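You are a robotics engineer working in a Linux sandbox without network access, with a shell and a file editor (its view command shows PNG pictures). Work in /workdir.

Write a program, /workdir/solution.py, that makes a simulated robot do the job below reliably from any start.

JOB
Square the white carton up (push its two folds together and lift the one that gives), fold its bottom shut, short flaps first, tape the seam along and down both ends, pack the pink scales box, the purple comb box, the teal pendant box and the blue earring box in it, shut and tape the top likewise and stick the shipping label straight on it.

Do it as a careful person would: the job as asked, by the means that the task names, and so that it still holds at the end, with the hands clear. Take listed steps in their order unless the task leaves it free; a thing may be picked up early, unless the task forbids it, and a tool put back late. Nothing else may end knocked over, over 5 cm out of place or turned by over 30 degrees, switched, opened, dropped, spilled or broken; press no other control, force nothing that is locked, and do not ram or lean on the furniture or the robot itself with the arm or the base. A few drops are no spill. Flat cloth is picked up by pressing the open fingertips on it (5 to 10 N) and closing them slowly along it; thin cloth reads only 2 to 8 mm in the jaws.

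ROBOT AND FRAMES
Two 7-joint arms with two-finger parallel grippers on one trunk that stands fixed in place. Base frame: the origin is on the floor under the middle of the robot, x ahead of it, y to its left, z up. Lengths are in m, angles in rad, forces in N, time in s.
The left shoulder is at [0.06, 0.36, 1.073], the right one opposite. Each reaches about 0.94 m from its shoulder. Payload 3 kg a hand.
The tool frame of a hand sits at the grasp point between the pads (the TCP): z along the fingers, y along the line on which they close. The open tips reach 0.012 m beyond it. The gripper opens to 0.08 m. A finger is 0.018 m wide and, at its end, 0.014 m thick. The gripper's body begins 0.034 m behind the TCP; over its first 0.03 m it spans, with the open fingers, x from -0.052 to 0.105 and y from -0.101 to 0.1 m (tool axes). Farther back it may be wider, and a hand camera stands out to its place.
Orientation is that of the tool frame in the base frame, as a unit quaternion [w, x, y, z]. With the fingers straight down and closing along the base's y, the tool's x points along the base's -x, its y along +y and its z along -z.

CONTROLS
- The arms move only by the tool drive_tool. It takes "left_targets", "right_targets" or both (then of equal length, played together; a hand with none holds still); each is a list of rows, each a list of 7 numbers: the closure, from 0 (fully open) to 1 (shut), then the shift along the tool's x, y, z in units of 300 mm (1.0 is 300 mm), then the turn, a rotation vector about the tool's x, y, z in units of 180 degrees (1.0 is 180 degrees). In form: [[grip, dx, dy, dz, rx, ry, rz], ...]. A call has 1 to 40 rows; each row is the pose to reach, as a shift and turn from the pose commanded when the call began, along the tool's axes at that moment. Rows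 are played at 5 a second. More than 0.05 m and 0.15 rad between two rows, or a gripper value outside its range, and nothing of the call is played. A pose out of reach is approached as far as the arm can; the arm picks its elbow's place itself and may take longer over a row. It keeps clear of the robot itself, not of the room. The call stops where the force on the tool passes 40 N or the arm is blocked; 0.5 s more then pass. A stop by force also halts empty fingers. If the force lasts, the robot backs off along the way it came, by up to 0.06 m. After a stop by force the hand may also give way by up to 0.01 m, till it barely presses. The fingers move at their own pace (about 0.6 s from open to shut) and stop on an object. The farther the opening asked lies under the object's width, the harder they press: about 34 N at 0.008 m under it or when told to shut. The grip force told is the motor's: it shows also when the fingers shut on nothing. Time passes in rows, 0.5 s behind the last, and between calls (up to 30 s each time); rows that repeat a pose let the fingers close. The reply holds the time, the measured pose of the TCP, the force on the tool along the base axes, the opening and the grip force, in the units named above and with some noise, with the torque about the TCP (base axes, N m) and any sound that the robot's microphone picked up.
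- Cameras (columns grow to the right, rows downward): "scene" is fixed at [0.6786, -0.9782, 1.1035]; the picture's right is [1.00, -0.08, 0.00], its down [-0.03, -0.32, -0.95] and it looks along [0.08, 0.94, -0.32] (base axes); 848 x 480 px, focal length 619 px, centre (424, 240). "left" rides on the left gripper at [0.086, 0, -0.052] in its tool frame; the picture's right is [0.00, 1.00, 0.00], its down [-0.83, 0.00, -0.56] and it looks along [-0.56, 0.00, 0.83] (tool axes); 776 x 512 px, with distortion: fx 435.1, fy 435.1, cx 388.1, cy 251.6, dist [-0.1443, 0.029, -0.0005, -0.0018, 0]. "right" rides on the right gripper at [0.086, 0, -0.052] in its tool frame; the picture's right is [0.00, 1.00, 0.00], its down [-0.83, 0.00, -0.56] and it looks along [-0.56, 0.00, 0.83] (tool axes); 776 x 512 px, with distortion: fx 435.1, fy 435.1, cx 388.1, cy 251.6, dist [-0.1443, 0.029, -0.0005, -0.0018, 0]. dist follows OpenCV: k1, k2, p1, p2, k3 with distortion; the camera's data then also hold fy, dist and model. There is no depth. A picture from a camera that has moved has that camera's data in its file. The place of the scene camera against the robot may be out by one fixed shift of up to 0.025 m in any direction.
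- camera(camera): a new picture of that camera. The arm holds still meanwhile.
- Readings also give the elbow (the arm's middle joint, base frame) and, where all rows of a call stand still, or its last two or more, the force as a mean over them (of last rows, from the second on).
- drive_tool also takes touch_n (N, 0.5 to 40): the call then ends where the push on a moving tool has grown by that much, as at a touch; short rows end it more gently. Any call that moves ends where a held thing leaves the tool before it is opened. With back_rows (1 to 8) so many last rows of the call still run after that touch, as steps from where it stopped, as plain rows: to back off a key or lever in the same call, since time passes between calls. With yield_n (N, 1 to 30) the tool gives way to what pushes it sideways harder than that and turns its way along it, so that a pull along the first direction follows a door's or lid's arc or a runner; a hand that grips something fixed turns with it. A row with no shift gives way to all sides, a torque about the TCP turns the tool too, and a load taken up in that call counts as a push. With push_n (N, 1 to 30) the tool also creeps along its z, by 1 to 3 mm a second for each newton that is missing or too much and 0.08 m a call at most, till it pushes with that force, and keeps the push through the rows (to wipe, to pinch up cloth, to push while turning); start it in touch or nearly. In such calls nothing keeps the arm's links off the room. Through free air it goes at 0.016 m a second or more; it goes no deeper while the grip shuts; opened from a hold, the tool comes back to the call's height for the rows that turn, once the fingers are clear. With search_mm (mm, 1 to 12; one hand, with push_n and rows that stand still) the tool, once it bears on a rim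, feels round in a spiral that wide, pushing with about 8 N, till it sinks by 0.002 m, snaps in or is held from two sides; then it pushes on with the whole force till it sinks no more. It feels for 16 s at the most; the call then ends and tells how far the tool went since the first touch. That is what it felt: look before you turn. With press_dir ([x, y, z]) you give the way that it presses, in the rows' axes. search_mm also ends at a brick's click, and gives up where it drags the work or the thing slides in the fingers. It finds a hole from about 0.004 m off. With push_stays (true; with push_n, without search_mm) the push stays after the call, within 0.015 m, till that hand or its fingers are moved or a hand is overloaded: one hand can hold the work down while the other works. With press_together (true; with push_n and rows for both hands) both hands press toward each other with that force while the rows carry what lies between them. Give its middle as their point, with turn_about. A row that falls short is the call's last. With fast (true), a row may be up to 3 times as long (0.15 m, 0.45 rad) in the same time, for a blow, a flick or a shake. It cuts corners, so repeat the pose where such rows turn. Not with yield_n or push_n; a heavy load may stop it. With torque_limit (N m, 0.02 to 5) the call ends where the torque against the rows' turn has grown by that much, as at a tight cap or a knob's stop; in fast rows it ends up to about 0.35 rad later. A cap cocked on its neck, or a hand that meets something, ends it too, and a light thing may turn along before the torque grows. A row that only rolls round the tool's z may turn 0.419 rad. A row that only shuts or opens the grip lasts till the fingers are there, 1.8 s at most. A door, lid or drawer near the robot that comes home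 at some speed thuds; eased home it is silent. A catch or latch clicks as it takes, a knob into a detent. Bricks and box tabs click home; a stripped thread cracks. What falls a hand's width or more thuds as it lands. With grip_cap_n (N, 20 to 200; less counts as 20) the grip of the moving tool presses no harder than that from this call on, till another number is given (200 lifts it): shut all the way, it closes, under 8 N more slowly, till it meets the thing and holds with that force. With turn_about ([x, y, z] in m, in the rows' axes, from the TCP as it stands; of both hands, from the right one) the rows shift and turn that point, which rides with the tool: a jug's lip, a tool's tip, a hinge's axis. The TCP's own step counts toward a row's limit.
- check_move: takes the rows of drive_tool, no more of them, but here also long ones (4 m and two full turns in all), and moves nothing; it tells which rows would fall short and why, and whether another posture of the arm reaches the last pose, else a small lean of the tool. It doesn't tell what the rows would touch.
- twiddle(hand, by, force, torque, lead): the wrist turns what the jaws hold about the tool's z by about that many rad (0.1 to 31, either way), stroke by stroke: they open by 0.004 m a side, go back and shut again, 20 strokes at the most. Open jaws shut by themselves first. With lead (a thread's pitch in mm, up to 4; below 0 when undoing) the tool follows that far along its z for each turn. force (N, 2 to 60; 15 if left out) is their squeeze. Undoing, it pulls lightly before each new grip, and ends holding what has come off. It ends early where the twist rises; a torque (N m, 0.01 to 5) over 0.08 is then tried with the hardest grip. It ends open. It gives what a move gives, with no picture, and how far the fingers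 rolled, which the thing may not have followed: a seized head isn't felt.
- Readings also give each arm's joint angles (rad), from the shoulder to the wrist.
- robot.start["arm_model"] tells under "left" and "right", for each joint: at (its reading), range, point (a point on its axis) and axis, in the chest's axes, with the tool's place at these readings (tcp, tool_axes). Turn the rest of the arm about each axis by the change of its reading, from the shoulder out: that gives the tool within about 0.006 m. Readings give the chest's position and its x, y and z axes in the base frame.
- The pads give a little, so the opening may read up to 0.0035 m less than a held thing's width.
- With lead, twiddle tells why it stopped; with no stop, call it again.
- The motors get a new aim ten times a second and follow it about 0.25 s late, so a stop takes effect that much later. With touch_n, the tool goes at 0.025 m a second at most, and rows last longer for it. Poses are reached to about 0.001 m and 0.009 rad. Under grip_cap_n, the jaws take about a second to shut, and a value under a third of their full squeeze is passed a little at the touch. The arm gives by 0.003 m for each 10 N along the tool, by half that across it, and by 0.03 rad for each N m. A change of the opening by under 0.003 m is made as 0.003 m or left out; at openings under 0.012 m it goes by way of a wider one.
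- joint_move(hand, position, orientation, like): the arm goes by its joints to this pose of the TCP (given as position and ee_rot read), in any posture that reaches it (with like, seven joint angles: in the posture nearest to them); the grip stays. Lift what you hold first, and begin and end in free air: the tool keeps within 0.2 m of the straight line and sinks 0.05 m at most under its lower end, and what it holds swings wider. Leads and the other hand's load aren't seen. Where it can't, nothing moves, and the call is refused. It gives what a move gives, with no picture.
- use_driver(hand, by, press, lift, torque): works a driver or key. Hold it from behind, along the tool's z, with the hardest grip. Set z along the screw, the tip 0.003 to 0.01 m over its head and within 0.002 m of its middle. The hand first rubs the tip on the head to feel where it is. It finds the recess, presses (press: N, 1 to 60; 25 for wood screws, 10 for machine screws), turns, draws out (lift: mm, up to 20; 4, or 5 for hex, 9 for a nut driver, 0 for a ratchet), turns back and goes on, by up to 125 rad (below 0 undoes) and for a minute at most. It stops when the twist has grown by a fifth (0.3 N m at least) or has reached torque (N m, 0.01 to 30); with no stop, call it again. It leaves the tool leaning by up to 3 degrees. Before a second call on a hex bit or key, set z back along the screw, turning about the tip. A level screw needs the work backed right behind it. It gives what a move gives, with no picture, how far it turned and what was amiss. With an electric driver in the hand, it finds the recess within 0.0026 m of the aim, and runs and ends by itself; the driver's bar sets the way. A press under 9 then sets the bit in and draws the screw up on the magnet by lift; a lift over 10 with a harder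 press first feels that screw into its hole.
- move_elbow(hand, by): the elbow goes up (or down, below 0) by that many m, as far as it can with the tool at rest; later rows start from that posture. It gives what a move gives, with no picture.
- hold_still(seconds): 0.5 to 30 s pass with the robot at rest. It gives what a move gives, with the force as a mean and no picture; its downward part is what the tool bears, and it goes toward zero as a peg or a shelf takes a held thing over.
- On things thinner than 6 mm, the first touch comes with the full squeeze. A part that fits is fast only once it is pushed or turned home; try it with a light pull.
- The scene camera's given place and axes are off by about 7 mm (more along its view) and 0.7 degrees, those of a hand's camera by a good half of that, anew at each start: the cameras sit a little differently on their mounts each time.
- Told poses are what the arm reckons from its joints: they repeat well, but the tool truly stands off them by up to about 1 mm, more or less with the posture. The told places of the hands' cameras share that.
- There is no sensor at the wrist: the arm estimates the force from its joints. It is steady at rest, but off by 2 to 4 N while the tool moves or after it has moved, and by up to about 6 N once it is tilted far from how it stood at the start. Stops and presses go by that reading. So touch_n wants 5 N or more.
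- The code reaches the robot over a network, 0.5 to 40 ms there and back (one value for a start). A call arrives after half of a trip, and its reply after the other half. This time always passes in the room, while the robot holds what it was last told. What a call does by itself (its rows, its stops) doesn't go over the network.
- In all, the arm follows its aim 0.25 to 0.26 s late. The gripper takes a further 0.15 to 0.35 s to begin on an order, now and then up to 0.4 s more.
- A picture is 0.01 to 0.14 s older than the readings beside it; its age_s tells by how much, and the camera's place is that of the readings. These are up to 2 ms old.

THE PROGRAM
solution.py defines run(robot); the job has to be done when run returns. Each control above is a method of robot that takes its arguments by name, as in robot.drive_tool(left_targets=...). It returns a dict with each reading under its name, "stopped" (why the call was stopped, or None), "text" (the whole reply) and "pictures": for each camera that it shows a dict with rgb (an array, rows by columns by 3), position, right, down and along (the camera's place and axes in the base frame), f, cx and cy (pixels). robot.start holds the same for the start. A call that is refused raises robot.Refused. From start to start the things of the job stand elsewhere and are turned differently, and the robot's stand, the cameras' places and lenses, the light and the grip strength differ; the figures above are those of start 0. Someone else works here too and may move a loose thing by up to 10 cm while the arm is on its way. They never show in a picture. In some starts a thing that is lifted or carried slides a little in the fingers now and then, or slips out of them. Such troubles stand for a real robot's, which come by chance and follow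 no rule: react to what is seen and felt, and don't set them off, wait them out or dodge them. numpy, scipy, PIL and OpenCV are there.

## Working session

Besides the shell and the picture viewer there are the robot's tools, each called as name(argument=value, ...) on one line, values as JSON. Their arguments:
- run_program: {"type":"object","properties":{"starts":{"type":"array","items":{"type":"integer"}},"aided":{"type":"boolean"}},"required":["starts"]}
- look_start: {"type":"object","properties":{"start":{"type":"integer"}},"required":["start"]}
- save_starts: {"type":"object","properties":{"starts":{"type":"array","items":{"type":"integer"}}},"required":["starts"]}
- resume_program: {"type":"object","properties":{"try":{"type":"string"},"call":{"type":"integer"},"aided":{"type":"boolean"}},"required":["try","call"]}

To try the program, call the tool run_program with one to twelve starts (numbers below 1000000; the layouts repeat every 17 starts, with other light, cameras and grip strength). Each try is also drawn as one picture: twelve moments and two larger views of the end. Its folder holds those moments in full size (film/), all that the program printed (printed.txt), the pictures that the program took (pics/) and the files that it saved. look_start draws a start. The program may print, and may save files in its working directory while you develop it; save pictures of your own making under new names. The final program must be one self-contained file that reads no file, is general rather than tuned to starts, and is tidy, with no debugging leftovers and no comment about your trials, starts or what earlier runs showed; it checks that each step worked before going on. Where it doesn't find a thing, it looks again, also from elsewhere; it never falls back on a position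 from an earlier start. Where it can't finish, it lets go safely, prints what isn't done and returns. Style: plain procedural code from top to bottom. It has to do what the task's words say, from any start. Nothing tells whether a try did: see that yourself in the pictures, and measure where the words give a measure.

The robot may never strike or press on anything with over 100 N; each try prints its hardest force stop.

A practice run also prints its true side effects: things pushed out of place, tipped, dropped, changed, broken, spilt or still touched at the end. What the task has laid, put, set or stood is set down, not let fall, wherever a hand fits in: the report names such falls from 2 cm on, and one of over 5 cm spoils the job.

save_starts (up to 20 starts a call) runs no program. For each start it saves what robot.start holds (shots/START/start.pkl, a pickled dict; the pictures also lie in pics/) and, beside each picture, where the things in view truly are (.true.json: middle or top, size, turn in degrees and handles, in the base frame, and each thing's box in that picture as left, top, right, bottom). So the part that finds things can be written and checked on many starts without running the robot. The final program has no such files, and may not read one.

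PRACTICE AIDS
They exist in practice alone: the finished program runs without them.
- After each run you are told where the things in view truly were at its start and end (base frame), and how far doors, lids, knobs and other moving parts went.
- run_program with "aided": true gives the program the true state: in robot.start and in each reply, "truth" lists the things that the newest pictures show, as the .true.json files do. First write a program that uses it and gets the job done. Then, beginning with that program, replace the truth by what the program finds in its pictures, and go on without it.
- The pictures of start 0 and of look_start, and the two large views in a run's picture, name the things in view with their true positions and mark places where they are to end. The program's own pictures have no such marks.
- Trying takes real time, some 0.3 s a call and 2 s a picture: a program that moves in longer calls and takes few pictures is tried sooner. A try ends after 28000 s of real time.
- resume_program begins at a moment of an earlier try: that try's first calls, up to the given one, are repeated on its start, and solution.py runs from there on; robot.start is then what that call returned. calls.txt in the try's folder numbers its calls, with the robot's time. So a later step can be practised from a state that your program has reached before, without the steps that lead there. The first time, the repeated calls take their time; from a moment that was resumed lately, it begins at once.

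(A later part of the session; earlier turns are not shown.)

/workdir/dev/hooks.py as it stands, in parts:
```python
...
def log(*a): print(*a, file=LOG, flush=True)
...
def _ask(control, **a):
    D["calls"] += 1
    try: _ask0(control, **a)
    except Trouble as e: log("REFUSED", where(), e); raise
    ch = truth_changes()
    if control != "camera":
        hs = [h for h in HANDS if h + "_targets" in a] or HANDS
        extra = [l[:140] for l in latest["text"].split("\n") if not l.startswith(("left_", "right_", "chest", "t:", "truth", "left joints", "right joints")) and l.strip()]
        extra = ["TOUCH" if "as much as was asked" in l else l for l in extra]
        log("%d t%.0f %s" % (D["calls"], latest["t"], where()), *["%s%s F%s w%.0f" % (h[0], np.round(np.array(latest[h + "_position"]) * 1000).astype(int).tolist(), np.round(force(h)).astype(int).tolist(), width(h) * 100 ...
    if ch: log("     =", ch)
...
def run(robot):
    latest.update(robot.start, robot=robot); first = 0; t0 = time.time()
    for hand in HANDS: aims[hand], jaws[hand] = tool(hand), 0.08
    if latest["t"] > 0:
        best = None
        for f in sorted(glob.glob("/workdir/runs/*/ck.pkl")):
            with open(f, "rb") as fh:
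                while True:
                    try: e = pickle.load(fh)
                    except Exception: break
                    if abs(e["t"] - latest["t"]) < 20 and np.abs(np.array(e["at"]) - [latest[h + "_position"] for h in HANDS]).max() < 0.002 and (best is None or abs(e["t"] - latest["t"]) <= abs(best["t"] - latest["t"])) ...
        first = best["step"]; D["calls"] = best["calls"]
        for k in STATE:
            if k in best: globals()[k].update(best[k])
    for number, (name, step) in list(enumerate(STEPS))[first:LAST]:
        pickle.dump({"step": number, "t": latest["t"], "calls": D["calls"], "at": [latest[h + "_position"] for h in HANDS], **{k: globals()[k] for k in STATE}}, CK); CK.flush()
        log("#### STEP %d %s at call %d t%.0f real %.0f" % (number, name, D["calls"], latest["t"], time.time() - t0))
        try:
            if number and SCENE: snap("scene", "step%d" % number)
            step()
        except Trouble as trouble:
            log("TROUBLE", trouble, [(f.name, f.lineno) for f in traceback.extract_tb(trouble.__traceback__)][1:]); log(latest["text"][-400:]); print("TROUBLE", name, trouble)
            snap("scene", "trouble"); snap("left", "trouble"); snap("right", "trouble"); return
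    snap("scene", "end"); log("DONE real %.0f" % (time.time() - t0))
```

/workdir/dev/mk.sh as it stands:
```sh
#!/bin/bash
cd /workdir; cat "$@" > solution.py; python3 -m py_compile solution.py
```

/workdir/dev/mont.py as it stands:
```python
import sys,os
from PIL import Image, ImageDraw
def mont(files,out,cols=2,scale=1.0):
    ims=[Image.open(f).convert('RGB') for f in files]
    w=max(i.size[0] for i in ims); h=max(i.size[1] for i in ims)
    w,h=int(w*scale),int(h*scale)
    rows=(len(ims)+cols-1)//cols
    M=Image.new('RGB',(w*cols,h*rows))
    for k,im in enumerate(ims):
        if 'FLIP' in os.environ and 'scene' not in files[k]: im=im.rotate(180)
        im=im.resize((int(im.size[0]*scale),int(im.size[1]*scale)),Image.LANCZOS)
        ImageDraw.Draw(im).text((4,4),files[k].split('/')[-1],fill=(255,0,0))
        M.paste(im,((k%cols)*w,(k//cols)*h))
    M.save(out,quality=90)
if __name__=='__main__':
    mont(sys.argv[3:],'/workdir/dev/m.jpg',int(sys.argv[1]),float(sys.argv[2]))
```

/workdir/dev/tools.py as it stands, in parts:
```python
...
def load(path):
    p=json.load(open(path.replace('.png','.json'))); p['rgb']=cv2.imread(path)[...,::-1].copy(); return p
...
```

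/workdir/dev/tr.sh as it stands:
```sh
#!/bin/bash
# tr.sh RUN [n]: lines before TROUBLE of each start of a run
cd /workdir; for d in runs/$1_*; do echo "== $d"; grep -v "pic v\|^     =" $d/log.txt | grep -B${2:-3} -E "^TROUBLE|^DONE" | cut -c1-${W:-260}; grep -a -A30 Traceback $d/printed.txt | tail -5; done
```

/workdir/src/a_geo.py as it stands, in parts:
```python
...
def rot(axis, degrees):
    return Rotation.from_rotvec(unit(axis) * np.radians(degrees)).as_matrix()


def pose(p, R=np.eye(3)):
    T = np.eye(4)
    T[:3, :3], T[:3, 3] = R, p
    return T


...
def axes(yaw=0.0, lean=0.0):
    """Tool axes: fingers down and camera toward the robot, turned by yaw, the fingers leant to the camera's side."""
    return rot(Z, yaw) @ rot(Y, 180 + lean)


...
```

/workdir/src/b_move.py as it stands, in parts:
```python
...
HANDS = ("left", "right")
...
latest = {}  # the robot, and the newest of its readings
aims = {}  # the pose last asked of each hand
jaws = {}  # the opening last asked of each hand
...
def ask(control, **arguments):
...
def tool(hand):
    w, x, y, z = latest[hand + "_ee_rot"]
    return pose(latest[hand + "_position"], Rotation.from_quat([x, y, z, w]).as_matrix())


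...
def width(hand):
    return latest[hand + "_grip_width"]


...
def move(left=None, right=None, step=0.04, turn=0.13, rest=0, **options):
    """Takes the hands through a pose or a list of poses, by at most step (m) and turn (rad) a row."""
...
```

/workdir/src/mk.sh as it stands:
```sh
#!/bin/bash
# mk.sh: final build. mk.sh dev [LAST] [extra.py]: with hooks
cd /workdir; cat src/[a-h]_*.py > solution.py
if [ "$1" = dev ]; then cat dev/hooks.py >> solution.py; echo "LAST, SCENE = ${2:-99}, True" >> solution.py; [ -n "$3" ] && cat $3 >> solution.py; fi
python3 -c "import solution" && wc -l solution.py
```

run_program(starts=[0,2,6,8], aided=true)

```text
start 0: the program ran to its end; ended at 186 s after 87 calls; force stops 0; side effects: none; picture: runs/055_start0/film.png
truly, at the start (base frame, m): white carton middle [0.72, -0.217, 0.742], turned -93.0 degrees; pink scales box middle [0.696, -0.006, 0.756], turned -88.0 degrees; white carton inside top [0.676, -0.215, 0.828], turned -93.0 degrees; purple comb box middle [0.782, 0.021, 0.752], turned -83.0 degrees; teal pendant box middle [0.607, 0.011, 0.754], turned -93.0 degrees; blue earring box middle [0.684, 0.168, 0.755], turned 101.0 degrees; shipping label middle [0.897, 0.11, 0.815], turned -62.0 degrees; white carton front bottom flap middle [0.627, -0.213, 0.742], turned to 0.0 degrees (shut 90.0, open 0.0); white carton left bottom flap middle [0.632, -0.178, 0.749], turned to 0.0 degrees (shut 90.0, open 0.0); white carton back bottom flap middle [0.619, -0.382, 0.752], turned to 0.0 degrees (shut 90.0, open 0.0); white carton right bottom flap middle [0.621, -0.418, 0.745], turned to -0.0 degrees (shut 90.0, open 0.0); white carton left wall middle [0.722, -0.182, 0.749], turned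 to 2.0 degrees (shut 90.0, open 0.0); white carton back wall middle [0.713, -0.387, 0.752], turned to 178.0 degrees (shut 90.0, open 0.0); white carton right wall middle [0.711, -0.422, 0.745], turned to 2.0 degrees (shut 90.0, open 0.0); white carton left top flap middle [0.812, -0.186, 0.749], turned to 0.0 degrees (shut 90.0, open 0.0); white carton front top flap middle [0.814, -0.221, 0.742], turned to 0.0 degrees (shut 90.0, open 0.0)
truly, at the end (base frame, m): white carton middle [0.643, -0.052, 0.876], turned -180.0 degrees; pink scales box middle [0.696, 0.032, 0.756], turned -88.0 degrees; purple comb box middle [0.782, 0.218, 0.752], turned -112.0 degrees; teal pendant box middle [0.607, 0.011, 0.754], turned -93.0 degrees; shipping label middle [0.897, 0.11, 0.815], turned -62.0 degrees; white carton front bottom flap middle [0.643, -0.052, 0.97], turned to 0.0 degrees (shut 90.0, open 0.0); white carton back bottom flap middle [0.644, -0.226, 0.97], turned to 0.0 degrees (shut 90.0, open 0.0); white carton back wall middle [0.644, -0.226, 0.876], turned to 89.9 degrees (shut 90.0, open 0.0); white carton front top flap middle [0.643, -0.052, 0.783], turned to 0.1 degrees (shut 90.0, open 0.0); white carton back top flap middle [0.644, -0.226, 0.783], turned to 0.0 degrees (shut 90.0, open 0.0); white carton left bottom flap middle [0.765, -0.138, 0.966], turned to 0.1 degrees (shut 90.0, open 0.0); white carton right bottom flap middle [0.522, -0.139, 0.966], turned to 0.0 degrees (shut 90.0, open 0.0); white carton left wall middle [0.765, -0.138, 0.876], turned to 90.1 degrees (shut 90.0, open 0.0); white carton right wall middle [0.522, -0.139, 0.876], turned to 90.1 degrees (shut 90.0, open 0.0); teal tape gun middle [0.855, -0.553, 0.769], turned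 4.0 degrees; label feeder middle [0.92, 0.122, 0.777], turned -62.0 degrees
truly, parts that move: white carton front bottom flap turns from 90 (shut) to 0 (open) degrees: 0 at the start, 0 to 0 on the way, 0 at the end; white carton left bottom flap turns from 90 (shut) to 0 (open) degrees: 0 at the start, 0 to 0.1 on the way, 0.1 at the end; white carton back bottom flap turns from 90 (shut) to 0 (open) degrees: 0 at the start, 0 to 0 on the way, 0 at the end; white carton right bottom flap turns from 90 (shut) to 0 (open) degrees: -0 at the start, -0.1 to -0 on the way, 0 at the end; white carton left wall turns from 90 (shut) to 0 (open) degrees: 2 at the start, 2 to 135 on the way, 90.1 at the end; white carton back wall turns from 90 (shut) to 0 (open) degrees: 178 at the start, 45 to 178 on the way, 89.9 at the end; white carton right wall turns from 90 (shut) to 0 (open) degrees: 2 at the start, 2 to 135 on the way, 90.1 at the end; white carton left top flap turns from 90 (shut) to 0 (open) degrees: 0 at the start, 0 to 0.1 on the way, 0.1 at the end
TROUBLE fold the bottom shut the arm stopped: stopped in row 7 (left hand): the arm was blocked (forearm on something outside); the commanded pose is now the measured one

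start 2: the program ran to its end; ended at 861 s after 411 calls; force stops 0; side effects: none; picture: runs/055_start2/film.png
truly, at the start (base frame, m): white carton middle [0.714, -0.199, 0.742], turned -104.0 degrees; pink scales box middle [0.788, 0.205, 0.756], turned 79.0 degrees; white carton inside top [0.671, -0.188, 0.828], turned -104.0 degrees; purple comb box middle [0.601, 0.095, 0.752], turned 98.0 degrees; teal pendant box middle [0.62, 0.264, 0.754], turned -76.0 degrees; blue earring box middle [0.693, 0.162, 0.755], turned 74.0 degrees; shipping label middle [0.824, 0.056, 0.815], turned -85.0 degrees; white carton back bottom flap middle [0.582, -0.341, 0.752], turned to 0.0 degrees (shut 90.0, open 0.0); white carton back wall middle [0.673, -0.364, 0.752], turned to 178.0 degrees (shut 90.0, open 0.0); white carton right bottom flap middle [0.577, -0.376, 0.745], turned to -0.0 degrees (shut 90.0, open 0.0); white carton front bottom flap middle [0.623, -0.176, 0.742], turned to 0.0 degrees (shut 90.0, open 0.0); white carton right wall middle [0.664, -0.398, 0.745], turned to 2.0 degrees (shut 90.0, open 0.0); white carton left bottom flap middle [0.635, -0.143, 0.749], turned to 0.0 degrees (shut 90.0, open 0.0); white carton left wall middle [0.722, -0.165, 0.749], turned to 2.0 degrees (shut 90.0, open 0.0); white carton back top flap middle [0.764, -0.387, 0.752], turned to 0.0 degrees (shut 90.0, open 0.0); white carton right top flap middle [0.751, -0.42, 0.745], turned to -0.0 degrees (shut 90.0, open 0.0)
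truly, at the end (base frame, m): white carton middle [0.646, -0.051, 0.792], turned 0.0 degrees; shipping label middle [0.824, 0.056, 0.815], turned -85.0 degrees; white carton front top flap middle [0.646, -0.084, 0.871], turned to 49.4 degrees (shut 90.0, open 0.0); white carton back top flap middle [0.646, -0.192, 0.871], turned to 49.6 degrees (shut 90.0, open 0.0); white carton left top flap middle [0.567, -0.138, 0.841], turned to 87.3 degrees (shut 90.0, open 0.0); label feeder middle [0.85, 0.058, 0.777], turned -85.0 degrees; white carton back wall middle [0.645, -0.225, 0.792], turned to 90.1 degrees (shut 90.0, open 0.0)
truly, parts that move: white carton back bottom flap turns from 90 (shut) to 0 (open) degrees: 0 at the start, 0 to 90.1 on the way, 89.9 at the end; white carton back wall turns from 90 (shut) to 0 (open) degrees: 178 at the start, 46.3 to 178 on the way, 90.1 at the end; white carton right bottom flap turns from 90 (shut) to 0 (open) degrees: -0 at the start, -0 to 157.6 on the way, 89.7 at the end; white carton front bottom flap turns from 90 (shut) to 0 (open) degrees: 0 at the start, -0.1 to 90.1 on the way, 90 at the end; white carton right wall turns from 90 (shut) to 0 (open) degrees: 2 at the start, 2 to 133.7 on the way, 89.9 at the end; white carton left bottom flap turns from 90 (shut) to 0 (open) degrees: 0 at the start, 0 to 168.9 on the way, 89.7 at the end; white carton left wall turns from 90 (shut) to 0 (open) degrees: 2 at the start, 2 to 133.7 on the way, 89.9 at the end; white carton back top flap turns from 90 (shut) to 0 (open) degrees: 0 at the start, -0.4 to 89.5 on the way, 49.6 at the end
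TROUBLE tape the top the gun is not to be seen

start 6: the program ran to its end; ended at 177 s after 81 calls; force stops 0; side effects: none; picture: runs/055_start6/film.png
truly, at the start (base frame, m): white carton middle [0.716, -0.161, 0.742], turned -72.0 degrees; pink scales box middle [0.587, 0.134, 0.756], turned -123.0 degrees; white carton inside top [0.673, -0.175, 0.828], turned -72.0 degrees; purple comb box middle [0.715, 0.101, 0.752], turned -136.0 degrees; teal pendant box middle [0.576, 0.246, 0.754], turned 39.0 degrees; blue earring box middle [0.77, 0.283, 0.755], turned 155.0 degrees; shipping label middle [0.85, 0.099, 0.815], turned -79.0 degrees; white carton front bottom flap middle [0.626, -0.191, 0.742], turned to 0.0 degrees (shut 90.0, open 0.0); white carton left bottom flap middle [0.619, -0.156, 0.749], turned to 0.0 degrees (shut 90.0, open 0.0); white carton back bottom flap middle [0.68, -0.352, 0.752], turned to 0.0 degrees (shut 90.0, open 0.0); white carton right bottom flap middle [0.695, -0.384, 0.745], turned to -0.0 degrees (shut 90.0, open 0.0); white carton left wall middle [0.704, -0.128, 0.749], turned to 2.0 degrees (shut 90.0, open 0.0); white carton back wall middle [0.769, -0.322, 0.752], turned to 178.0 degrees (shut 90.0, open 0.0); white carton right wall middle [0.78, -0.356, 0.745], turned to 2.0 degrees (shut 90.0, open 0.0); label feeder middle [0.876, 0.104, 0.777], turned -79.0 degrees; white carton left top flap middle [0.79, -0.099, 0.749], turned to 0.0 degrees (shut 90.0, open 0.0)
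truly, at the end (base frame, m): white carton middle [0.642, -0.039, 0.863], turned 90.0 degrees; pink scales box middle [0.587, 0.134, 0.756], turned -123.0 degrees; teal pendant box middle [0.576, 0.246, 0.754], turned 39.0 degrees; shipping label middle [0.85, 0.099, 0.815], turned -79.0 degrees; white carton front top flap middle [0.736, -0.039, 0.863], turned to 0.2 degrees (shut 90.0, open 0.0); white carton front bottom flap middle [0.549, -0.039, 0.863], turned to -0.0 degrees (shut 90.0, open 0.0); white carton back wall middle [0.642, -0.212, 0.863], turned to 87.4 degrees (shut 90.0, open 0.0); white carton back top flap middle [0.736, -0.212, 0.863], turned to 0.0 degrees (shut 90.0, open 0.0); white carton left wall middle [0.642, -0.131, 0.985], turned to 92.6 degrees (shut 90.0, open 0.0); white carton back bottom flap middle [0.548, -0.212, 0.863], turned to 0.0 degrees (shut 90.0, open 0.0); teal tape gun middle [0.745, -0.555, 0.769], turned 12.0 degrees; white carton left top flap middle [0.732, -0.131, 0.985], turned to 0.1 degrees (shut 90.0, open 0.0); white carton left bottom flap middle [0.552, -0.131, 0.985], turned to 0.1 degrees (shut 90.0, open 0.0); label feeder middle [0.876, 0.104, 0.777], turned -79.0 degrees; white carton right wall middle [0.642, -0.12, 0.742], turned to 92.6 degrees (shut 90.0, open 0.0); white carton right top flap middle [0.732, -0.12, 0.742], turned to 0.1 degrees (shut 90.0, open 0.0)
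truly, parts that move: white carton front bottom flap turns from 90 (shut) to 0 (open) degrees: 0 at the start, 0 to 0 on the way, -0 at the end; white carton left bottom flap turns from 90 (shut) to 0 (open) degrees: 0 at the start, 0 to 0.1 on the way, 0.1 at the end; white carton back bottom flap turns from 90 (shut) to 0 (open) degrees: 0 at the start, 0 to 0 on the way, 0 at the end; white carton right bottom flap turns from 90 (shut) to 0 (open) degrees: -0 at the start, -0 to -0 on the way, -0 at the end; white carton left wall turns from 90 (shut) to 0 (open) degrees: 2 at the start, 2 to 134.9 on the way, 92.6 at the end; white carton back wall turns from 90 (shut) to 0 (open) degrees: 178 at the start, 45.1 to 178 on the way, 87.4 at the end; white carton right wall turns from 90 (shut) to 0 (open) degrees: 2 at the start, 2 to 134.9 on the way, 92.6 at the end; white carton left top flap turns from 90 (shut) to 0 (open) degrees: 0 at the start, 0 to 0.1 on the way, 0.1 at the end
TROUBLE square the carton up the arm stopped: stopped in row 6 (left hand): the arm was blocked (forearm on something outside); the commanded pose is now the measured one

start 8: the program ran to its end; ended at 125 s after 59 calls; force stops 0; side effects: none; picture: runs/055_start8/film.png
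truly, at the start (base frame, m): white carton middle [0.718, -0.184, 0.742], turned -95.0 degrees; pink scales box middle [0.653, 0.148, 0.756], turned -100.0 degrees; white carton inside top [0.673, -0.18, 0.828], turned -95.0 degrees; purple comb box middle [0.625, 0.032, 0.752], turned 15.0 degrees; teal pendant box middle [0.729, 0.29, 0.754], turned 44.0 degrees; blue earring box middle [0.768, 0.16, 0.755], turned -94.0 degrees; shipping label middle [0.75, 0.044, 0.815], turned -97.0 degrees; label feeder middle [0.775, 0.041, 0.777], turned -97.0 degrees; white carton left bottom flap middle [0.631, -0.141, 0.749], turned to 0.0 degrees (shut 90.0, open 0.0); white carton front bottom flap middle [0.624, -0.175, 0.742], turned to 0.0 degrees (shut 90.0, open 0.0); white carton back bottom flap middle [0.609, -0.345, 0.752], turned to 0.0 degrees (shut 90.0, open 0.0); white carton right bottom flap middle [0.61, -0.38, 0.745], turned to -0.0 degrees (shut 90.0, open 0.0); white carton left wall middle [0.721, -0.149, 0.749], turned to 2.0 degrees (shut 90.0, open 0.0); white carton back wall middle [0.703, -0.353, 0.752], turned to 178.0 degrees (shut 90.0, open 0.0); white carton right wall middle [0.7, -0.388, 0.745], turned to 2.0 degrees (shut 90.0, open 0.0)
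truly, at the end (base frame, m): white carton middle [0.642, -0.051, 0.876], turned -180.0 degrees; purple comb box middle [0.625, 0.032, 0.752], turned 15.0 degrees; shipping label middle [0.75, 0.044, 0.815], turned -97.0 degrees; white carton front bottom flap middle [0.642, -0.051, 0.97], turned to 0.0 degrees (shut 90.0, open 0.0); white carton back bottom flap middle [0.642, -0.225, 0.97], turned to 0.0 degrees (shut 90.0, open 0.0); white carton back wall middle [0.642, -0.225, 0.876], turned to 90.6 degrees (shut 90.0, open 0.0); label feeder middle [0.775, 0.041, 0.777], turned -97.0 degrees; white carton back top flap middle [0.642, -0.225, 0.783], turned to 0.1 degrees (shut 90.0, open 0.0); white carton front top flap middle [0.642, -0.051, 0.783], turned to 0.5 degrees (shut 90.0, open 0.0); white carton left bottom flap middle [0.764, -0.137, 0.966], turned to 0.1 degrees (shut 90.0, open 0.0); white carton left wall middle [0.764, -0.137, 0.876], turned to 89.4 degrees (shut 90.0, open 0.0); white carton left top flap middle [0.764, -0.137, 0.787], turned to 0.1 degrees (shut 90.0, open 0.0); white carton right bottom flap middle [0.52, -0.138, 0.966], turned to 0.0 degrees (shut 90.0, open 0.0); white carton right wall middle [0.52, -0.139, 0.876], turned to 89.4 degrees (shut 90.0, open 0.0); white carton right top flap middle [0.52, -0.138, 0.787], turned to 0.0 degrees (shut 90.0, open 0.0); teal tape gun middle [0.767, -0.59, 0.769], turned 21.0 degrees
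truly, parts that move: white carton left bottom flap turns from 90 (shut) to 0 (open) degrees: 0 at the start, 0 to 0.1 on the way, 0.1 at the end; white carton front bottom flap turns from 90 (shut) to 0 (open) degrees: 0 at the start, 0 to 0 on the way, 0 at the end; white carton back bottom flap turns from 90 (shut) to 0 (open) degrees: 0 at the start, 0 to 0 on the way, 0 at the end; white carton right bottom flap turns from 90 (shut) to 0 (open) degrees: -0 at the start, -0 to -0 on the way, 0 at the end; white carton left wall turns from 90 (shut) to 0 (open) degrees: 2 at the start, 2 to 135 on the way, 89.4 at the end; white carton back wall turns from 90 (shut) to 0 (open) degrees: 178 at the start, 45 to 178 on the way, 90.6 at the end; white carton right wall turns from 90 (shut) to 0 (open) degrees: 2 at the start, 2 to 135 on the way, 89.4 at the end; white carton right top flap turns from 90 (shut) to 0 (open) degrees: -0 at the start, -0 to -0 on the way, 0 at the end
TROUBLE fold the bottom shut the arm stopped: stopped in row 4 (left hand): the arm was blocked (forearm on something outside); the commanded pose is now the measured one
```

```bash
cd /workdir && dev/tr.sh 055 8; python3 dev/mont.py 3 0.6 runs/055_start{0,6,8}/v*scene_trouble.png runs/055_start2/v*_trouble.png
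```

```text
== runs/055_start0
77 t172 square_up/carry_carton:808 l[647, -173, 917] F[-9, 7, -1] w70 r[648, -375, 917] F[-3, -7, -3] w70
78 t173 square_up/carry_carton:808 l[648, -173, 917] F[-9, 8, -1] w70 r[648, -375, 916] F[-4, -9, -2] w70
79 t179 square_up/carry_carton:813 l[696, -38, 881] F[-4, 5, 1] w70 r[695, -240, 881] F[-2, -9, -2] w70
80 t180 square_up/carry_carton:814 l[696, -38, 877] F[-4, 6, 1] w70 r[695, -239, 878] F[-3, -9, -1] w70
81 t182 square_up/carry_carton:815 l[695, -17, 878] F[-5, -3, 0] w70 r[695, -260, 879] F[-2, 0, -4] w70
82 t183 square_up/carry_carton:816 l[694, 24, 926] F[-5, -2, 0] w70 r[694, -300, 926] F[-3, -1, -5] w70
#### STEP 2 fold the bottom shut at call 82 t183 real 157
84 t186 locate_carton/travel:181 l[642, 132, 930] F[-4, -1, -1] w70 r[646, -418, 930] F[-2, 0, -4] w70 the left forearm leant on something, up to 62 N stops so far: 1 stopped in row 7 (left hand): the arm was blocked (forearm on something outside); the command
TROUBLE the arm stopped: stopped in row 7 (left hand): the arm was blocked (forearm on something outside); the commanded pose is now the measured one [('<lambda>', 1088), ('fold_flaps', 879), ('true_up', 823), ('locate_carton', 433), ('travel', 181), ('move', 
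== runs/055_start2
   see gun False 0.04 [ 0.7586 -0.3556] 0.0 err [ -83 -202  -20] 14 0.3s
402 t853 locate/travel:181 r[560, -356, 1100] F[-1, 4, 2] w50
   see gun False 0.22 [ 0.7586 -0.3556] 0.0 err [ -83 -202  -20] 14 0.5s
404 t856 locate/travel:181 r[559, -175, 1099] F[-1, 0, -2] w50
405 t857 travel/settle:176 r[561, -176, 1100] F[-1, 0, -3] w50
   see gun False 0.35 [ 0.7586 -0.3556] 0.0 err [ -83 -202  -20] 14 0.5s
407 t860 locate/travel:181 r[560, -536, 1100] F[-1, 1, 0] w50
   see gun False 0.09 [ 0.7586 -0.3556] 0.0  0.6s
TROUBLE the gun is not to be seen [('<lambda>', 1093), ('tape_seam', 1023), ('locate', 412)]
== runs/055_start6
71 t158 square_up/open_tube:762 l[645, 57, 930] F[3, 2, 3] w50 r[645, -126, 900] F[-1, -1, 1] w50
72 t164 open_tube/follow:753 l[646, 20, 955] F[3, 1, 2] w50 r[644, -242, 802] F[1, 1, 4] w50
73 t166 square_up/open_tube:764 r[644, -272, 802] F[-1, 1, 1] w50
74 t168 square_up/open_tube:765 r[644, -291, 966] F[-1, 3, 1] w50
75 t171 square_up/open_tube:766 l[645, -58, 967] F[3, 1, 3] w50
76 t173 square_up/open_tube:767 r[645, -261, 966] F[0, -2, 1] w50
77 t175 square_up/open_tube:768 l[645, -28, 967] F[4, 1, 2] w50 r[644, -290, 965] F[0, 3, 0] w50
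78 t177 locate_carton/travel:181 l[646, 102, 934] F[3, 1, 2] w50 r[644, -423, 934] F[1, 1, 1] w50 the left forearm leant on something, up to 60 N stops so far: 1 stopped in row 6 (left hand): the arm was blocked (forearm on something outside); the commanded po
TROUBLE the arm stopped: stopped in row 6 (left hand): the arm was blocked (forearm on something outside); the commanded pose is now the measured one [('square_up', 787), ('locate_carton', 433), ('travel', 181), ('move', 158), ('drive', 144)]
== runs/055_start8
49 t112 square_up/carry_carton:808 l[660, -179, 916] F[-1, 8, -1] w70 r[643, -379, 916] F[-2, -6, 0] w70
50 t113 square_up/carry_carton:808 l[660, -179, 916] F[-1, 10, -1] w70 r[644, -379, 916] F[-2, -7, 0] w70
51 t120 square_up/carry_carton:813 l[697, -37, 880] F[0, 6, -2] w70 r[695, -238, 881] F[0, -8, 0] w70
52 t121 square_up/carry_carton:814 l[697, -37, 877] F[0, 7, -2] w70 r[694, -238, 878] F[-1, -8, 0] w70
53 t122 square_up/carry_carton:815 l[695, -16, 878] F[0, -3, -1] w70 r[695, -260, 878] F[0, 3, 0] w70
54 t123 square_up/carry_carton:816 l[695, 24, 926] F[-2, -1, -4] w70 r[694, -300, 926] F[0, 2, 0] w70
#### STEP 2 fold the bottom shut at call 54 t123 real 119
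56 t125 locate_carton/travel:181 l[687, 41, 928] F[-1, -3, -3] w70 r[686, -324, 926] F[1, -1, 0] w70 the left forearm leant on something, up to 63 N stops so far: 1 stopped in row 4 (left hand): the arm was blocked (forearm on something outside); the commanded
TROUBLE the arm stopped: stopped in row 4 (left hand): the arm was blocked (forearm on something outside); the commanded pose is now the measured one [('<lambda>', 1088), ('fold_flaps', 879), ('true_up', 823), ('locate_carton', 433), ('travel', 181), ('move', 
```

View /workdir/dev/m.jpg

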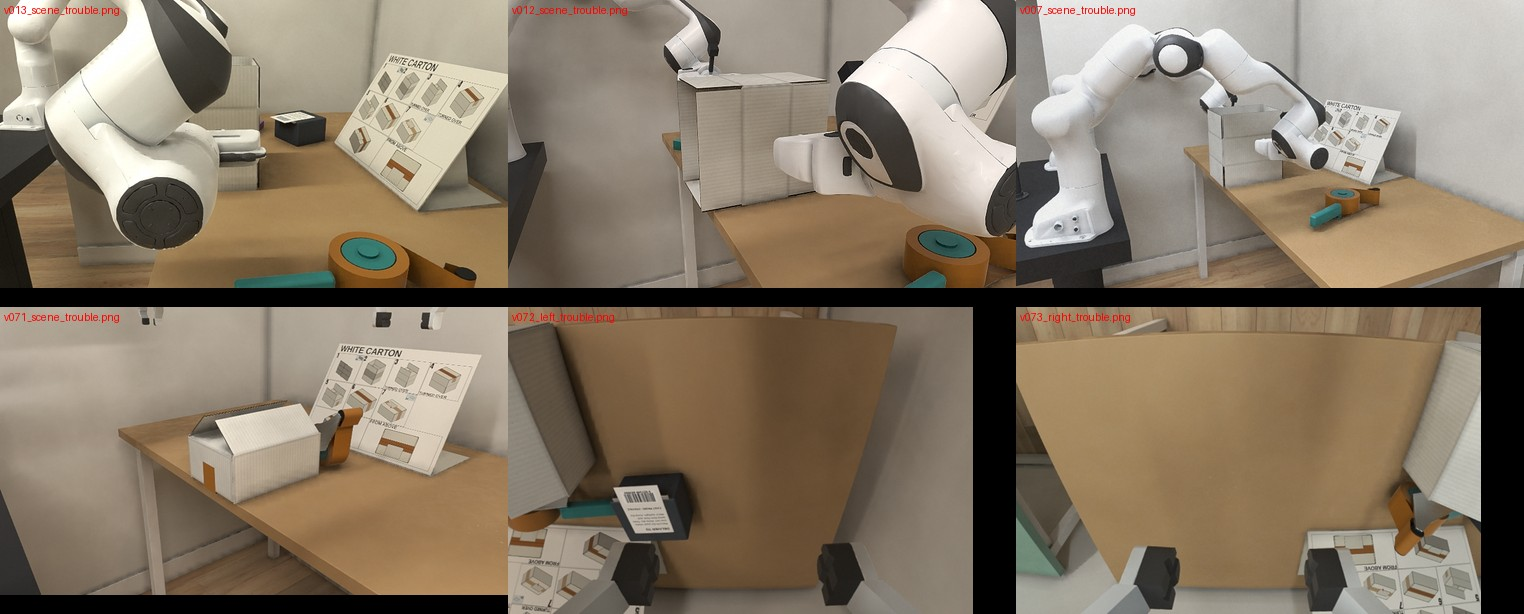

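```bash
cd /workdir && grep -v "pic v" runs/055_start2/log.txt | sed -n '/STEP 7/,$p' | cut -c1-250 | head -50; ls runs/055_start8 runs/055_start8/film | head -50;  python3 dev/mont.py 2 1 runs/055_start8/v*scene_trouble.png runs/055_start8/v*right_trouble.png runs/055_start0/v*right_trouble.png runs/055_start6/v*right_trouble.png
```

```text
#### STEP 7 tape the top at call 360 t770 real 669
362 t772 locate_carton/travel:181 l[642, 147, 930] F[1, 1, 1] w50 r[643, -413, 930] F[-3, 2, -1] w50
     = C[.643 -.047 .792] y1.0 t90 Bt=46 fb=90 ft=45 lt=87 lw=90
   see carton True 0.46 [ 0.6431 -0.1288] 1.2  0.7s
365 t774 carry_carton/grip:168 l[642, 147, 930] F[1, 1, 1] w70 r[643, -413, 930] F[-3, 2, -1] w70
366 t776 true_up/carry_carton:805 l[640, 10, 829] F[-1, 1, 1] w70 r[646, -267, 829] F[0, 0, -1] w70
367 t777 true_up/carry_carton:806 l[640, -19, 829] F[-1, 2, 1] w70 r[645, -238, 829] F[-2, -2, -3] w70
368 t779 true_up/carry_carton:808 l[641, -27, 832] F[-1, 3, -1] w70 r[646, -231, 833] F[-2, -4, -6] w70
     = C[.643 -.042 .792] y1.0 t90 Bt=46 fb=90 ft=45 lt=87 lw=90
369 t780 true_up/carry_carton:808 l[641, -27, 832] F[-2, 7, 1] w70 r[646, -232, 832] F[-1, -6, -5] w70
370 t781 true_up/carry_carton:808 l[641, -27, 832] F[-2, 8, 2] w70 r[646, -231, 832] F[-1, -8, -4] w70
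371 t782 true_up/carry_carton:808 l[641, -27, 832] F[-1, 8, 2] w70 r[646, -231, 832] F[-1, -8, -4] w70
372 t788 true_up/carry_carton:813 l[646, -35, 834] F[-2, 9, 0] w70 r[646, -240, 834] F[-1, -8, -4] w70
     = C[.646 -.051 .794] y0.0 t90 Bt=46 fb=90 ft=45 lt=87 lw=90
373 t789 true_up/carry_carton:814 l[646, -36, 832] F[-2, 10, 4] w70 r[646, -241, 833] F[-2, -8, 0] w70
     = C[.647 -.052 .792] y0.0 t90 Bt=46 fb=90 ft=45 lt=87 lw=90
374 t791 true_up/carry_carton:815 l[645, -15, 832] F[-1, -1, 1] w70 r[645, -262, 832] F[-3, 2, -2] w70
375 t792 true_up/carry_carton:816 l[644, 26, 879] F[1, 1, 0] w70 r[644, -301, 879] F[-3, 2, -4] w70
376 t794 locate_carton/travel:181 l[644, 142, 930] F[1, 1, 2] w70 r[644, -418, 930] F[-2, 0, -2] w70
   see carton True 0.45 [ 0.6455 -0.1335] -0.0  0.6s
379 t796 take_gun/grip:168 r[644, -418, 930] F[-2, 1, -2] w50
380 t802 locate/travel:181 r[740, -523, 980] F[0, 1, 0] w50
   see gun True 0.91 [ 0.8094 -0.5215] 7.7 err [-1  1  0] 1 0.5s
382 t804 hover/travel:181 r[796, -540, 889] F[-3, 1, 1] w50
   see gun True 0.71 [ 0.8095 -0.5218] 7.9 err [-1  0  0] 1 0.6s
384 t807 hover/travel:181 r[761, -546, 824] F[-3, 2, 1] w50
385 t808 travel/settle:176 r[763, -545, 824] F[-2, 2, 1] w50
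   see gun True 0.69 [ 0.8154 -0.5212] 7.5 err [5 1 0] 1 0.5s
387 t811 tape_seam/take_gun:903 r[762, -545, 769] F[-2, 0, 0] w50
388 t813 take_gun/grip:168 r[762, -545, 769] F[-3, 1, 0] w22
     = gun[.81 -.521 .769] y8.0 t0
389 t815 tape_seam/take_gun:906 r[762, -545, 918] F[-2, 2, -3] w22
     = gun[.81 -.521 .919] y8.0 t0
390 t822 tape_seam:1014 r[656, -453, 979] F[-2, 1, -4] w22
     = gun[.682 -.5 .98] y-80.0 t0
391 t823 lay_tape/grip:168 l[645, 142, 930] F[0, 1, 2] w64
     = gun[.681 -.5 .98] y-80.0 t0
392 t829 lay_tape/travel:181 l[579, -134, 950] F[-1, 0, 2] w64
393 t832 tape_seam/lay_tape:941 l[579, -134, 868] F[-1, 1, 10] w63
     = C[.647 -.052 .792] y0.0 t90 Bt=81 fb=90 ft=80 lt=89 lw=90
394 t834 tape_seam/lay_tape:942 l[579, -135, 862] F[-1, 0, 12] w63
     = C[.647 -.052 .792] y0.0 t90 Bt=87 fb=90 ft=86 lt=90 lw=90
395 t838 tape_seam/lay_tape:959 r[734, -334, 1051] F[0, 2, -3] w0 heard: thud stopped in row 15 (right hand): the held thing left the tool; the commanded pose is now the measured one
     = C[.646 -.051 .792] y0.0 t90 Bt=85 fb=90 ft=84 lt=89 lw=90; gun[.842 -.154 .789] y-104.0 t90
396 t839 tape_seam/grip:168 r[733, -334, 1051] F[-1, 2, -3] w50
397 t843 park/travel:181 l[579, 219, 1084] F[-1, 1, 1] w64
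     = C[.646 -.051 .792] y0.0 t90 Bt=50 fb=90 ft=49 lt=87 lw=90
398 t844 travel/settle:176 l[580, 220, 1080] F[-2, 0, 1] w64
399 t849 park/travel:181 r[580, -480, 1080] F[-2, 0, 1] w50
     = C[.646 -.051 .792] y0.0 t90 Bt=50 ft=49 lt=87
runs/055_start8:
calls.txt
ck.pkl
film
film.png
log.txt
pics
printed.txt
solution.py
v001_scene_step1.json
v001_scene_step1.png
v002_left_lay_out.json
v002_left_lay_out.png
v003_right_lay_out.json
v003_right_lay_out.png
v004_left_locate_carton.json
v004_left_locate_carton.png
v005_right_locate_carton.json
v005_right_locate_carton.png
v006_scene_step2.json
v006_scene_step2.png
v007_scene_trouble.json
v007_scene_trouble.png
v008_left_trouble.json
v008_left_trouble.png
v009_right_trouble.json
v009_right_trouble.png

runs/055_start8/film:
00_0s.png
01_16s.png
02_27s.png
03_36s.png
04_48s.png
05_62s.png
06_79s.png
07_92s.png
08_105s.png
09_111s.png
10_123s.png
11_125s.png
```

View /workdir/dev/m.jpg

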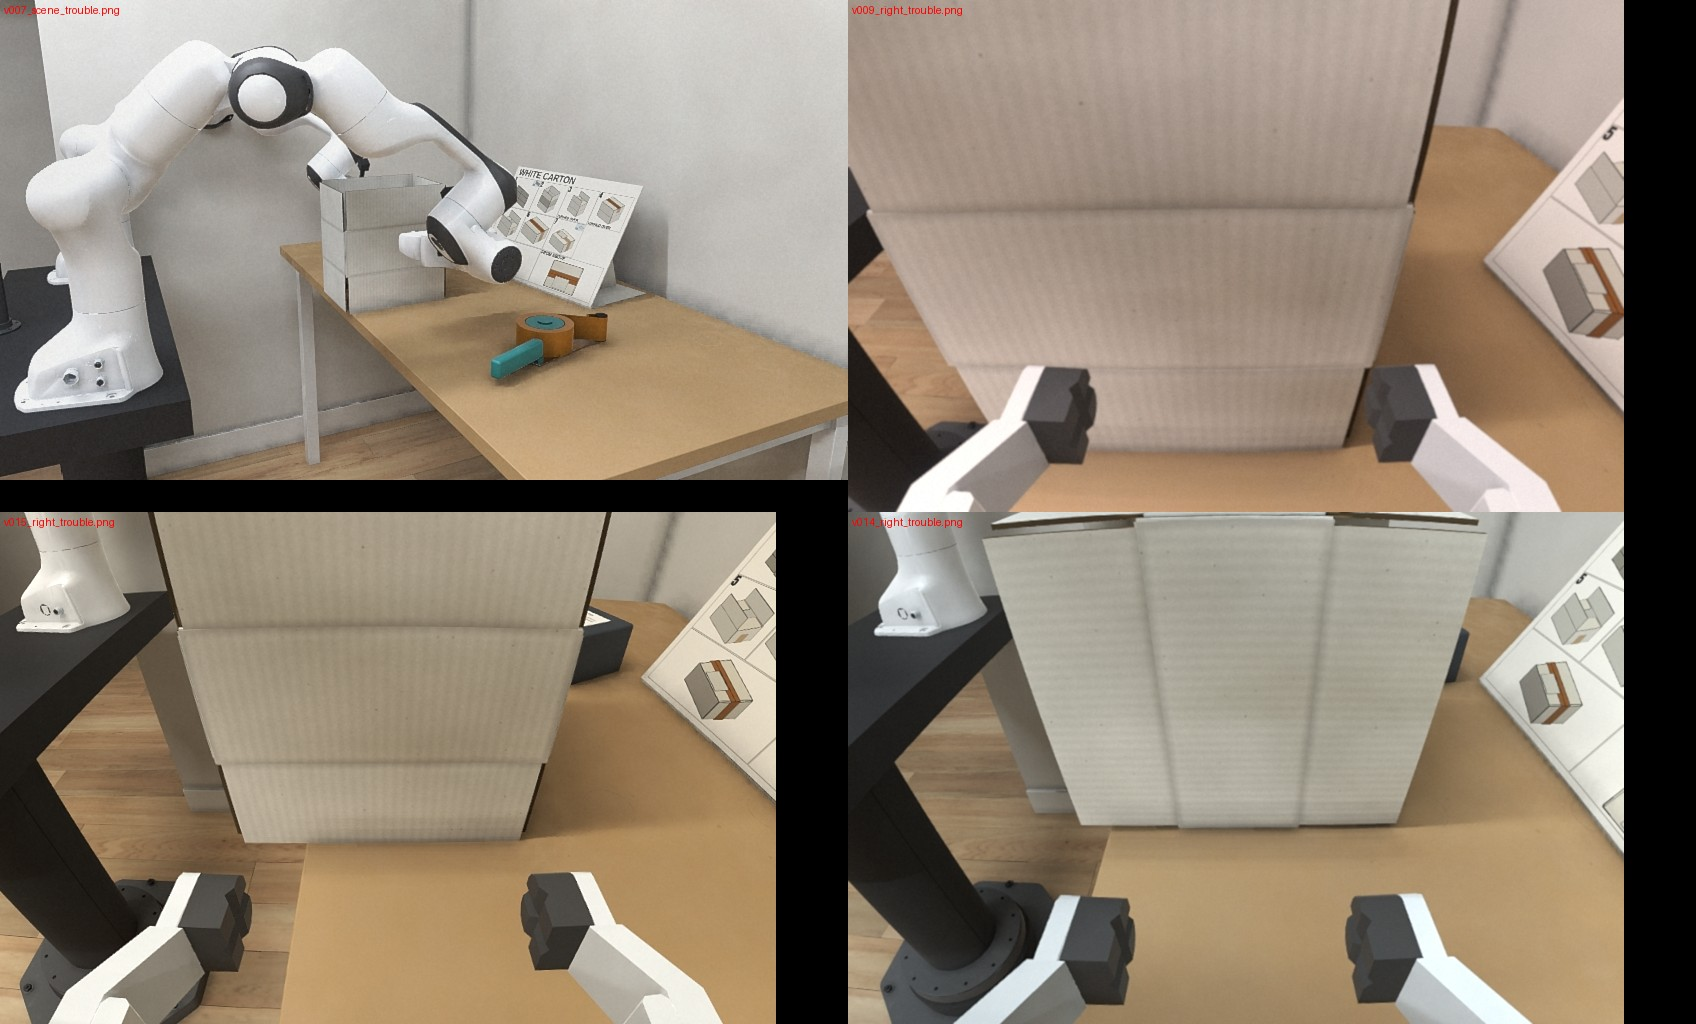

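```bash
cd /workdir && python3 - <<'E'
import json,numpy as np,glob
for f,pts in (('runs/055_start8/v007_scene_trouble.json',[(200,466),(375,432)]),):
    j=json.load(open(f))
    for u,v in pts:
        d=np.array(j['along'])+np.array(j['right'])*(u-j['cx'])/j['f']+np.array(j['down'])*(v-j['cy'])/j['f']; p=np.array(j['position'])
        print(p+d*(0-p[2])/d[2])
    for u,v in [(281,247)]:
        d=np.array(j['along'])+np.array(j['right'])*(u-j['cx'])/j['f']+np.array(j['down'])*(v-j['cy'])/j['f']; print('table corner',p+d*(.74-p[2])/d[2])
s=open('dev/hooks.py').read()
s=s.replace('''"%s%s F%s w%.0f" % (h[0],''','''"%s%s F%s w%.0f e%.0f,%.0f" % (h[0],''').replace('''width(h) * 1000) for h in hs]''','''width(h) * 1000, latest[h + "_elbow"][1] * 100, latest[h + "_elbow"][2] * 100) for h in hs]''')
s=s.replace('''log(latest["text"][-400:])''','''log([latest[h + "_joint angles"] for h in HANDS], [latest[h + "_elbow"] for h in HANDS])''')
open('dev/hooks.py','w').write(s)
E
cat > dev/x.py <<'E'
def run(robot):
    s=robot.start
    for h in HANDS: print(s[h+"_elbow"], s[h+"_joint angles"])
    for by in (0.05,0.05,0.1):
        r=robot.move_elbow(hand="left",by=by); print(r["left_elbow"], r["left_joint angles"], r["stopped"], r["text"][:0])
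E
src/mk.sh dev 99 dev/x.py; python3 dev/mont.py 5 0.4 $(for s in 0 1 2 3 4 5 6 7 8 9 10 11 12 13 14 15 16 17 25 26; do echo shots/$s/pics/000_scene.png; done)
```

```text
[0.20990223 0.50824208 0.        ]
[0.80576393 0.46621706 0.        ]
table corner [0.49064265 0.39449324 0.74      ]
1190 solution.py
```

resume_program(try="055_start8", call=56)

```text
start 8: the program ran to its end; ended at 128 s after 3 calls; force stops 0; side effects: none; picture: runs/056_start8/film.png
truly, at the start (base frame, m): white carton middle [0.718, -0.184, 0.742], turned -95.0 degrees; pink scales box middle [0.653, 0.148, 0.756], turned -100.0 degrees; white carton inside top [0.673, -0.18, 0.828], turned -95.0 degrees; purple comb box middle [0.625, 0.032, 0.752], turned 15.0 degrees; teal pendant box middle [0.729, 0.29, 0.754], turned 44.0 degrees; blue earring box middle [0.768, 0.16, 0.755], turned -94.0 degrees; shipping label middle [0.75, 0.044, 0.815], turned -97.0 degrees; label feeder middle [0.775, 0.041, 0.777], turned -97.0 degrees; white carton left bottom flap middle [0.631, -0.141, 0.749], turned to 0.0 degrees (shut 90.0, open 0.0); white carton front bottom flap middle [0.624, -0.175, 0.742], turned to 0.0 degrees (shut 90.0, open 0.0); white carton back bottom flap middle [0.609, -0.345, 0.752], turned to 0.0 degrees (shut 90.0, open 0.0); white carton right bottom flap middle [0.61, -0.38, 0.745], turned to -0.0 degrees (shut 90.0, open 0.0); white carton left wall middle [0.721, -0.149, 0.749], turned to 2.0 degrees (shut 90.0, open 0.0); white carton back wall middle [0.703, -0.353, 0.752], turned to 178.0 degrees (shut 90.0, open 0.0); white carton right wall middle [0.7, -0.388, 0.745], turned to 2.0 degrees (shut 90.0, open 0.0)
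truly, at the end (base frame, m): white carton middle [0.642, -0.051, 0.876], turned -180.0 degrees; pink scales box middle [0.653, 0.148, 0.756], turned -100.0 degrees; purple comb box middle [0.625, 0.032, 0.752], turned 15.0 degrees; teal pendant box middle [0.729, 0.29, 0.754], turned 44.0 degrees; blue earring box middle [0.768, 0.16, 0.755], turned -94.0 degrees; shipping label middle [0.75, 0.044, 0.815], turned -97.0 degrees; white carton front bottom flap middle [0.642, -0.051, 0.97], turned to 0.0 degrees (shut 90.0, open 0.0); white carton back bottom flap middle [0.642, -0.225, 0.97], turned to 0.0 degrees (shut 90.0, open 0.0); white carton back wall middle [0.642, -0.225, 0.876], turned to 90.6 degrees (shut 90.0, open 0.0); label feeder middle [0.775, 0.041, 0.777], turned -97.0 degrees; white carton back top flap middle [0.642, -0.225, 0.783], turned to 0.1 degrees (shut 90.0, open 0.0); white carton front top flap middle [0.642, -0.051, 0.783], turned to 0.5 degrees (shut 90.0, open 0.0); white carton left bottom flap middle [0.764, -0.137, 0.966], turned to 0.1 degrees (shut 90.0, open 0.0); white carton left wall middle [0.764, -0.137, 0.876], turned to 89.4 degrees (shut 90.0, open 0.0); white carton left top flap middle [0.764, -0.137, 0.787], turned to 0.1 degrees (shut 90.0, open 0.0); white carton right bottom flap middle [0.52, -0.138, 0.966], turned to 0.0 degrees (shut 90.0, open 0.0)
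truly, parts that move: white carton left bottom flap turns from 90 (shut) to 0 (open) degrees: 0 at the start, 0 to 0.1 on the way, 0.1 at the end; white carton front bottom flap turns from 90 (shut) to 0 (open) degrees: 0 at the start, 0 to 0 on the way, 0 at the end; white carton back bottom flap turns from 90 (shut) to 0 (open) degrees: 0 at the start, 0 to 0 on the way, 0 at the end; white carton right bottom flap turns from 90 (shut) to 0 (open) degrees: -0 at the start, -0 to -0 on the way, 0 at the end; white carton left wall turns from 90 (shut) to 0 (open) degrees: 2 at the start, 2 to 135 on the way, 89.4 at the end; white carton back wall turns from 90 (shut) to 0 (open) degrees: 178 at the start, 45 to 178 on the way, 90.6 at the end; white carton right wall turns from 90 (shut) to 0 (open) degrees: 2 at the start, 2 to 135 on the way, 90 at the end; white carton right top flap turns from 90 (shut) to 0 (open) degrees: -0 at the start, -0 to -0 on the way, -0 at the end
[0.352, 0.4429, 1.194] [-0.489, 1.018, 0.883, 1.716, 1.155, 0.942, 0.733]
[0.3218, -0.472, 1.2331] [-0.469, 0.808, 0.227, 1.648, 1.216, 1.639, 0.714]
[0.341, 0.3551, 1.2389] [-0.079, 0.794, 0.339, 1.698, 1.538, 1.272, 0.668] None 
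[0.335, 0.3181, 1.2442] [0.124, 0.764, 0.087, 1.695, 1.667, 1.395, 0.672] None 
[0.3348, 0.319, 1.244] [0.122, 0.766, 0.089, 1.695, 1.667, 1.395, 0.672] None
```

View /workdir/dev/m.jpg

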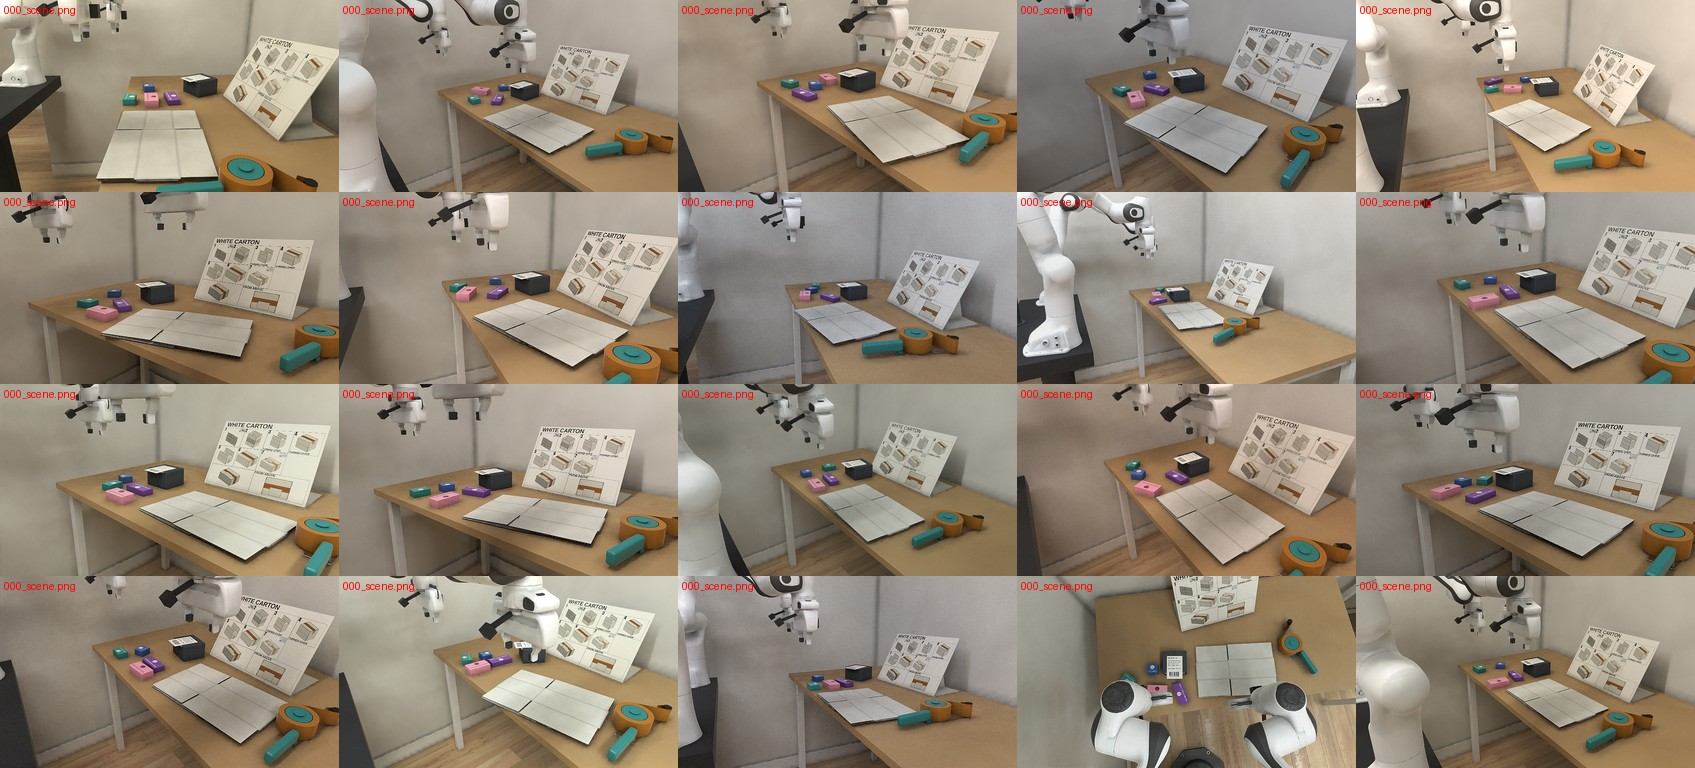

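```bash
cd /workdir; cat > dev/x.py <<'E'
def run(robot):
    latest.update(robot.start, robot=robot)
    for hand in HANDS: aims[hand], jaws[hand] = tool(hand), 0.07
    def p(t): print(t, latest["t"], np.round(tool("left")[:3,3],3), latest["left_elbow"], latest["left_joint angles"])
    ask("move_elbow", hand="left", by=0.15); p("up")
    for y,z,lean in ((.142,.93,85),(.06,.88,90),(.142,.93,85),(.06,.88,90),(.142,.93,85)):
        move(left=pose([.645,y,z],axes(90,lean)),rest=1); p("m")
    move(left=aims["left"],rest=15); p("rest")
    for i in range(3): move(left=pose([.645,.1,.93],rot(Y,-90*(i%2==0))@axes(90,90))); p("pitch")
    move(left=pose([.645,.1,.93],axes(90,90))); p("pitch")
    move(left=pose([.6,.15,1.05],axes())); p("vert")
    ask("move_elbow", hand="left", by=0.15); p("up")
    for l in (30,60,85): move(left=pose([.645,.1,1.0],axes(90,l))); p(l)
E
src/mk.sh dev 99 dev/x.py
```

```text
1198 solution.py
```

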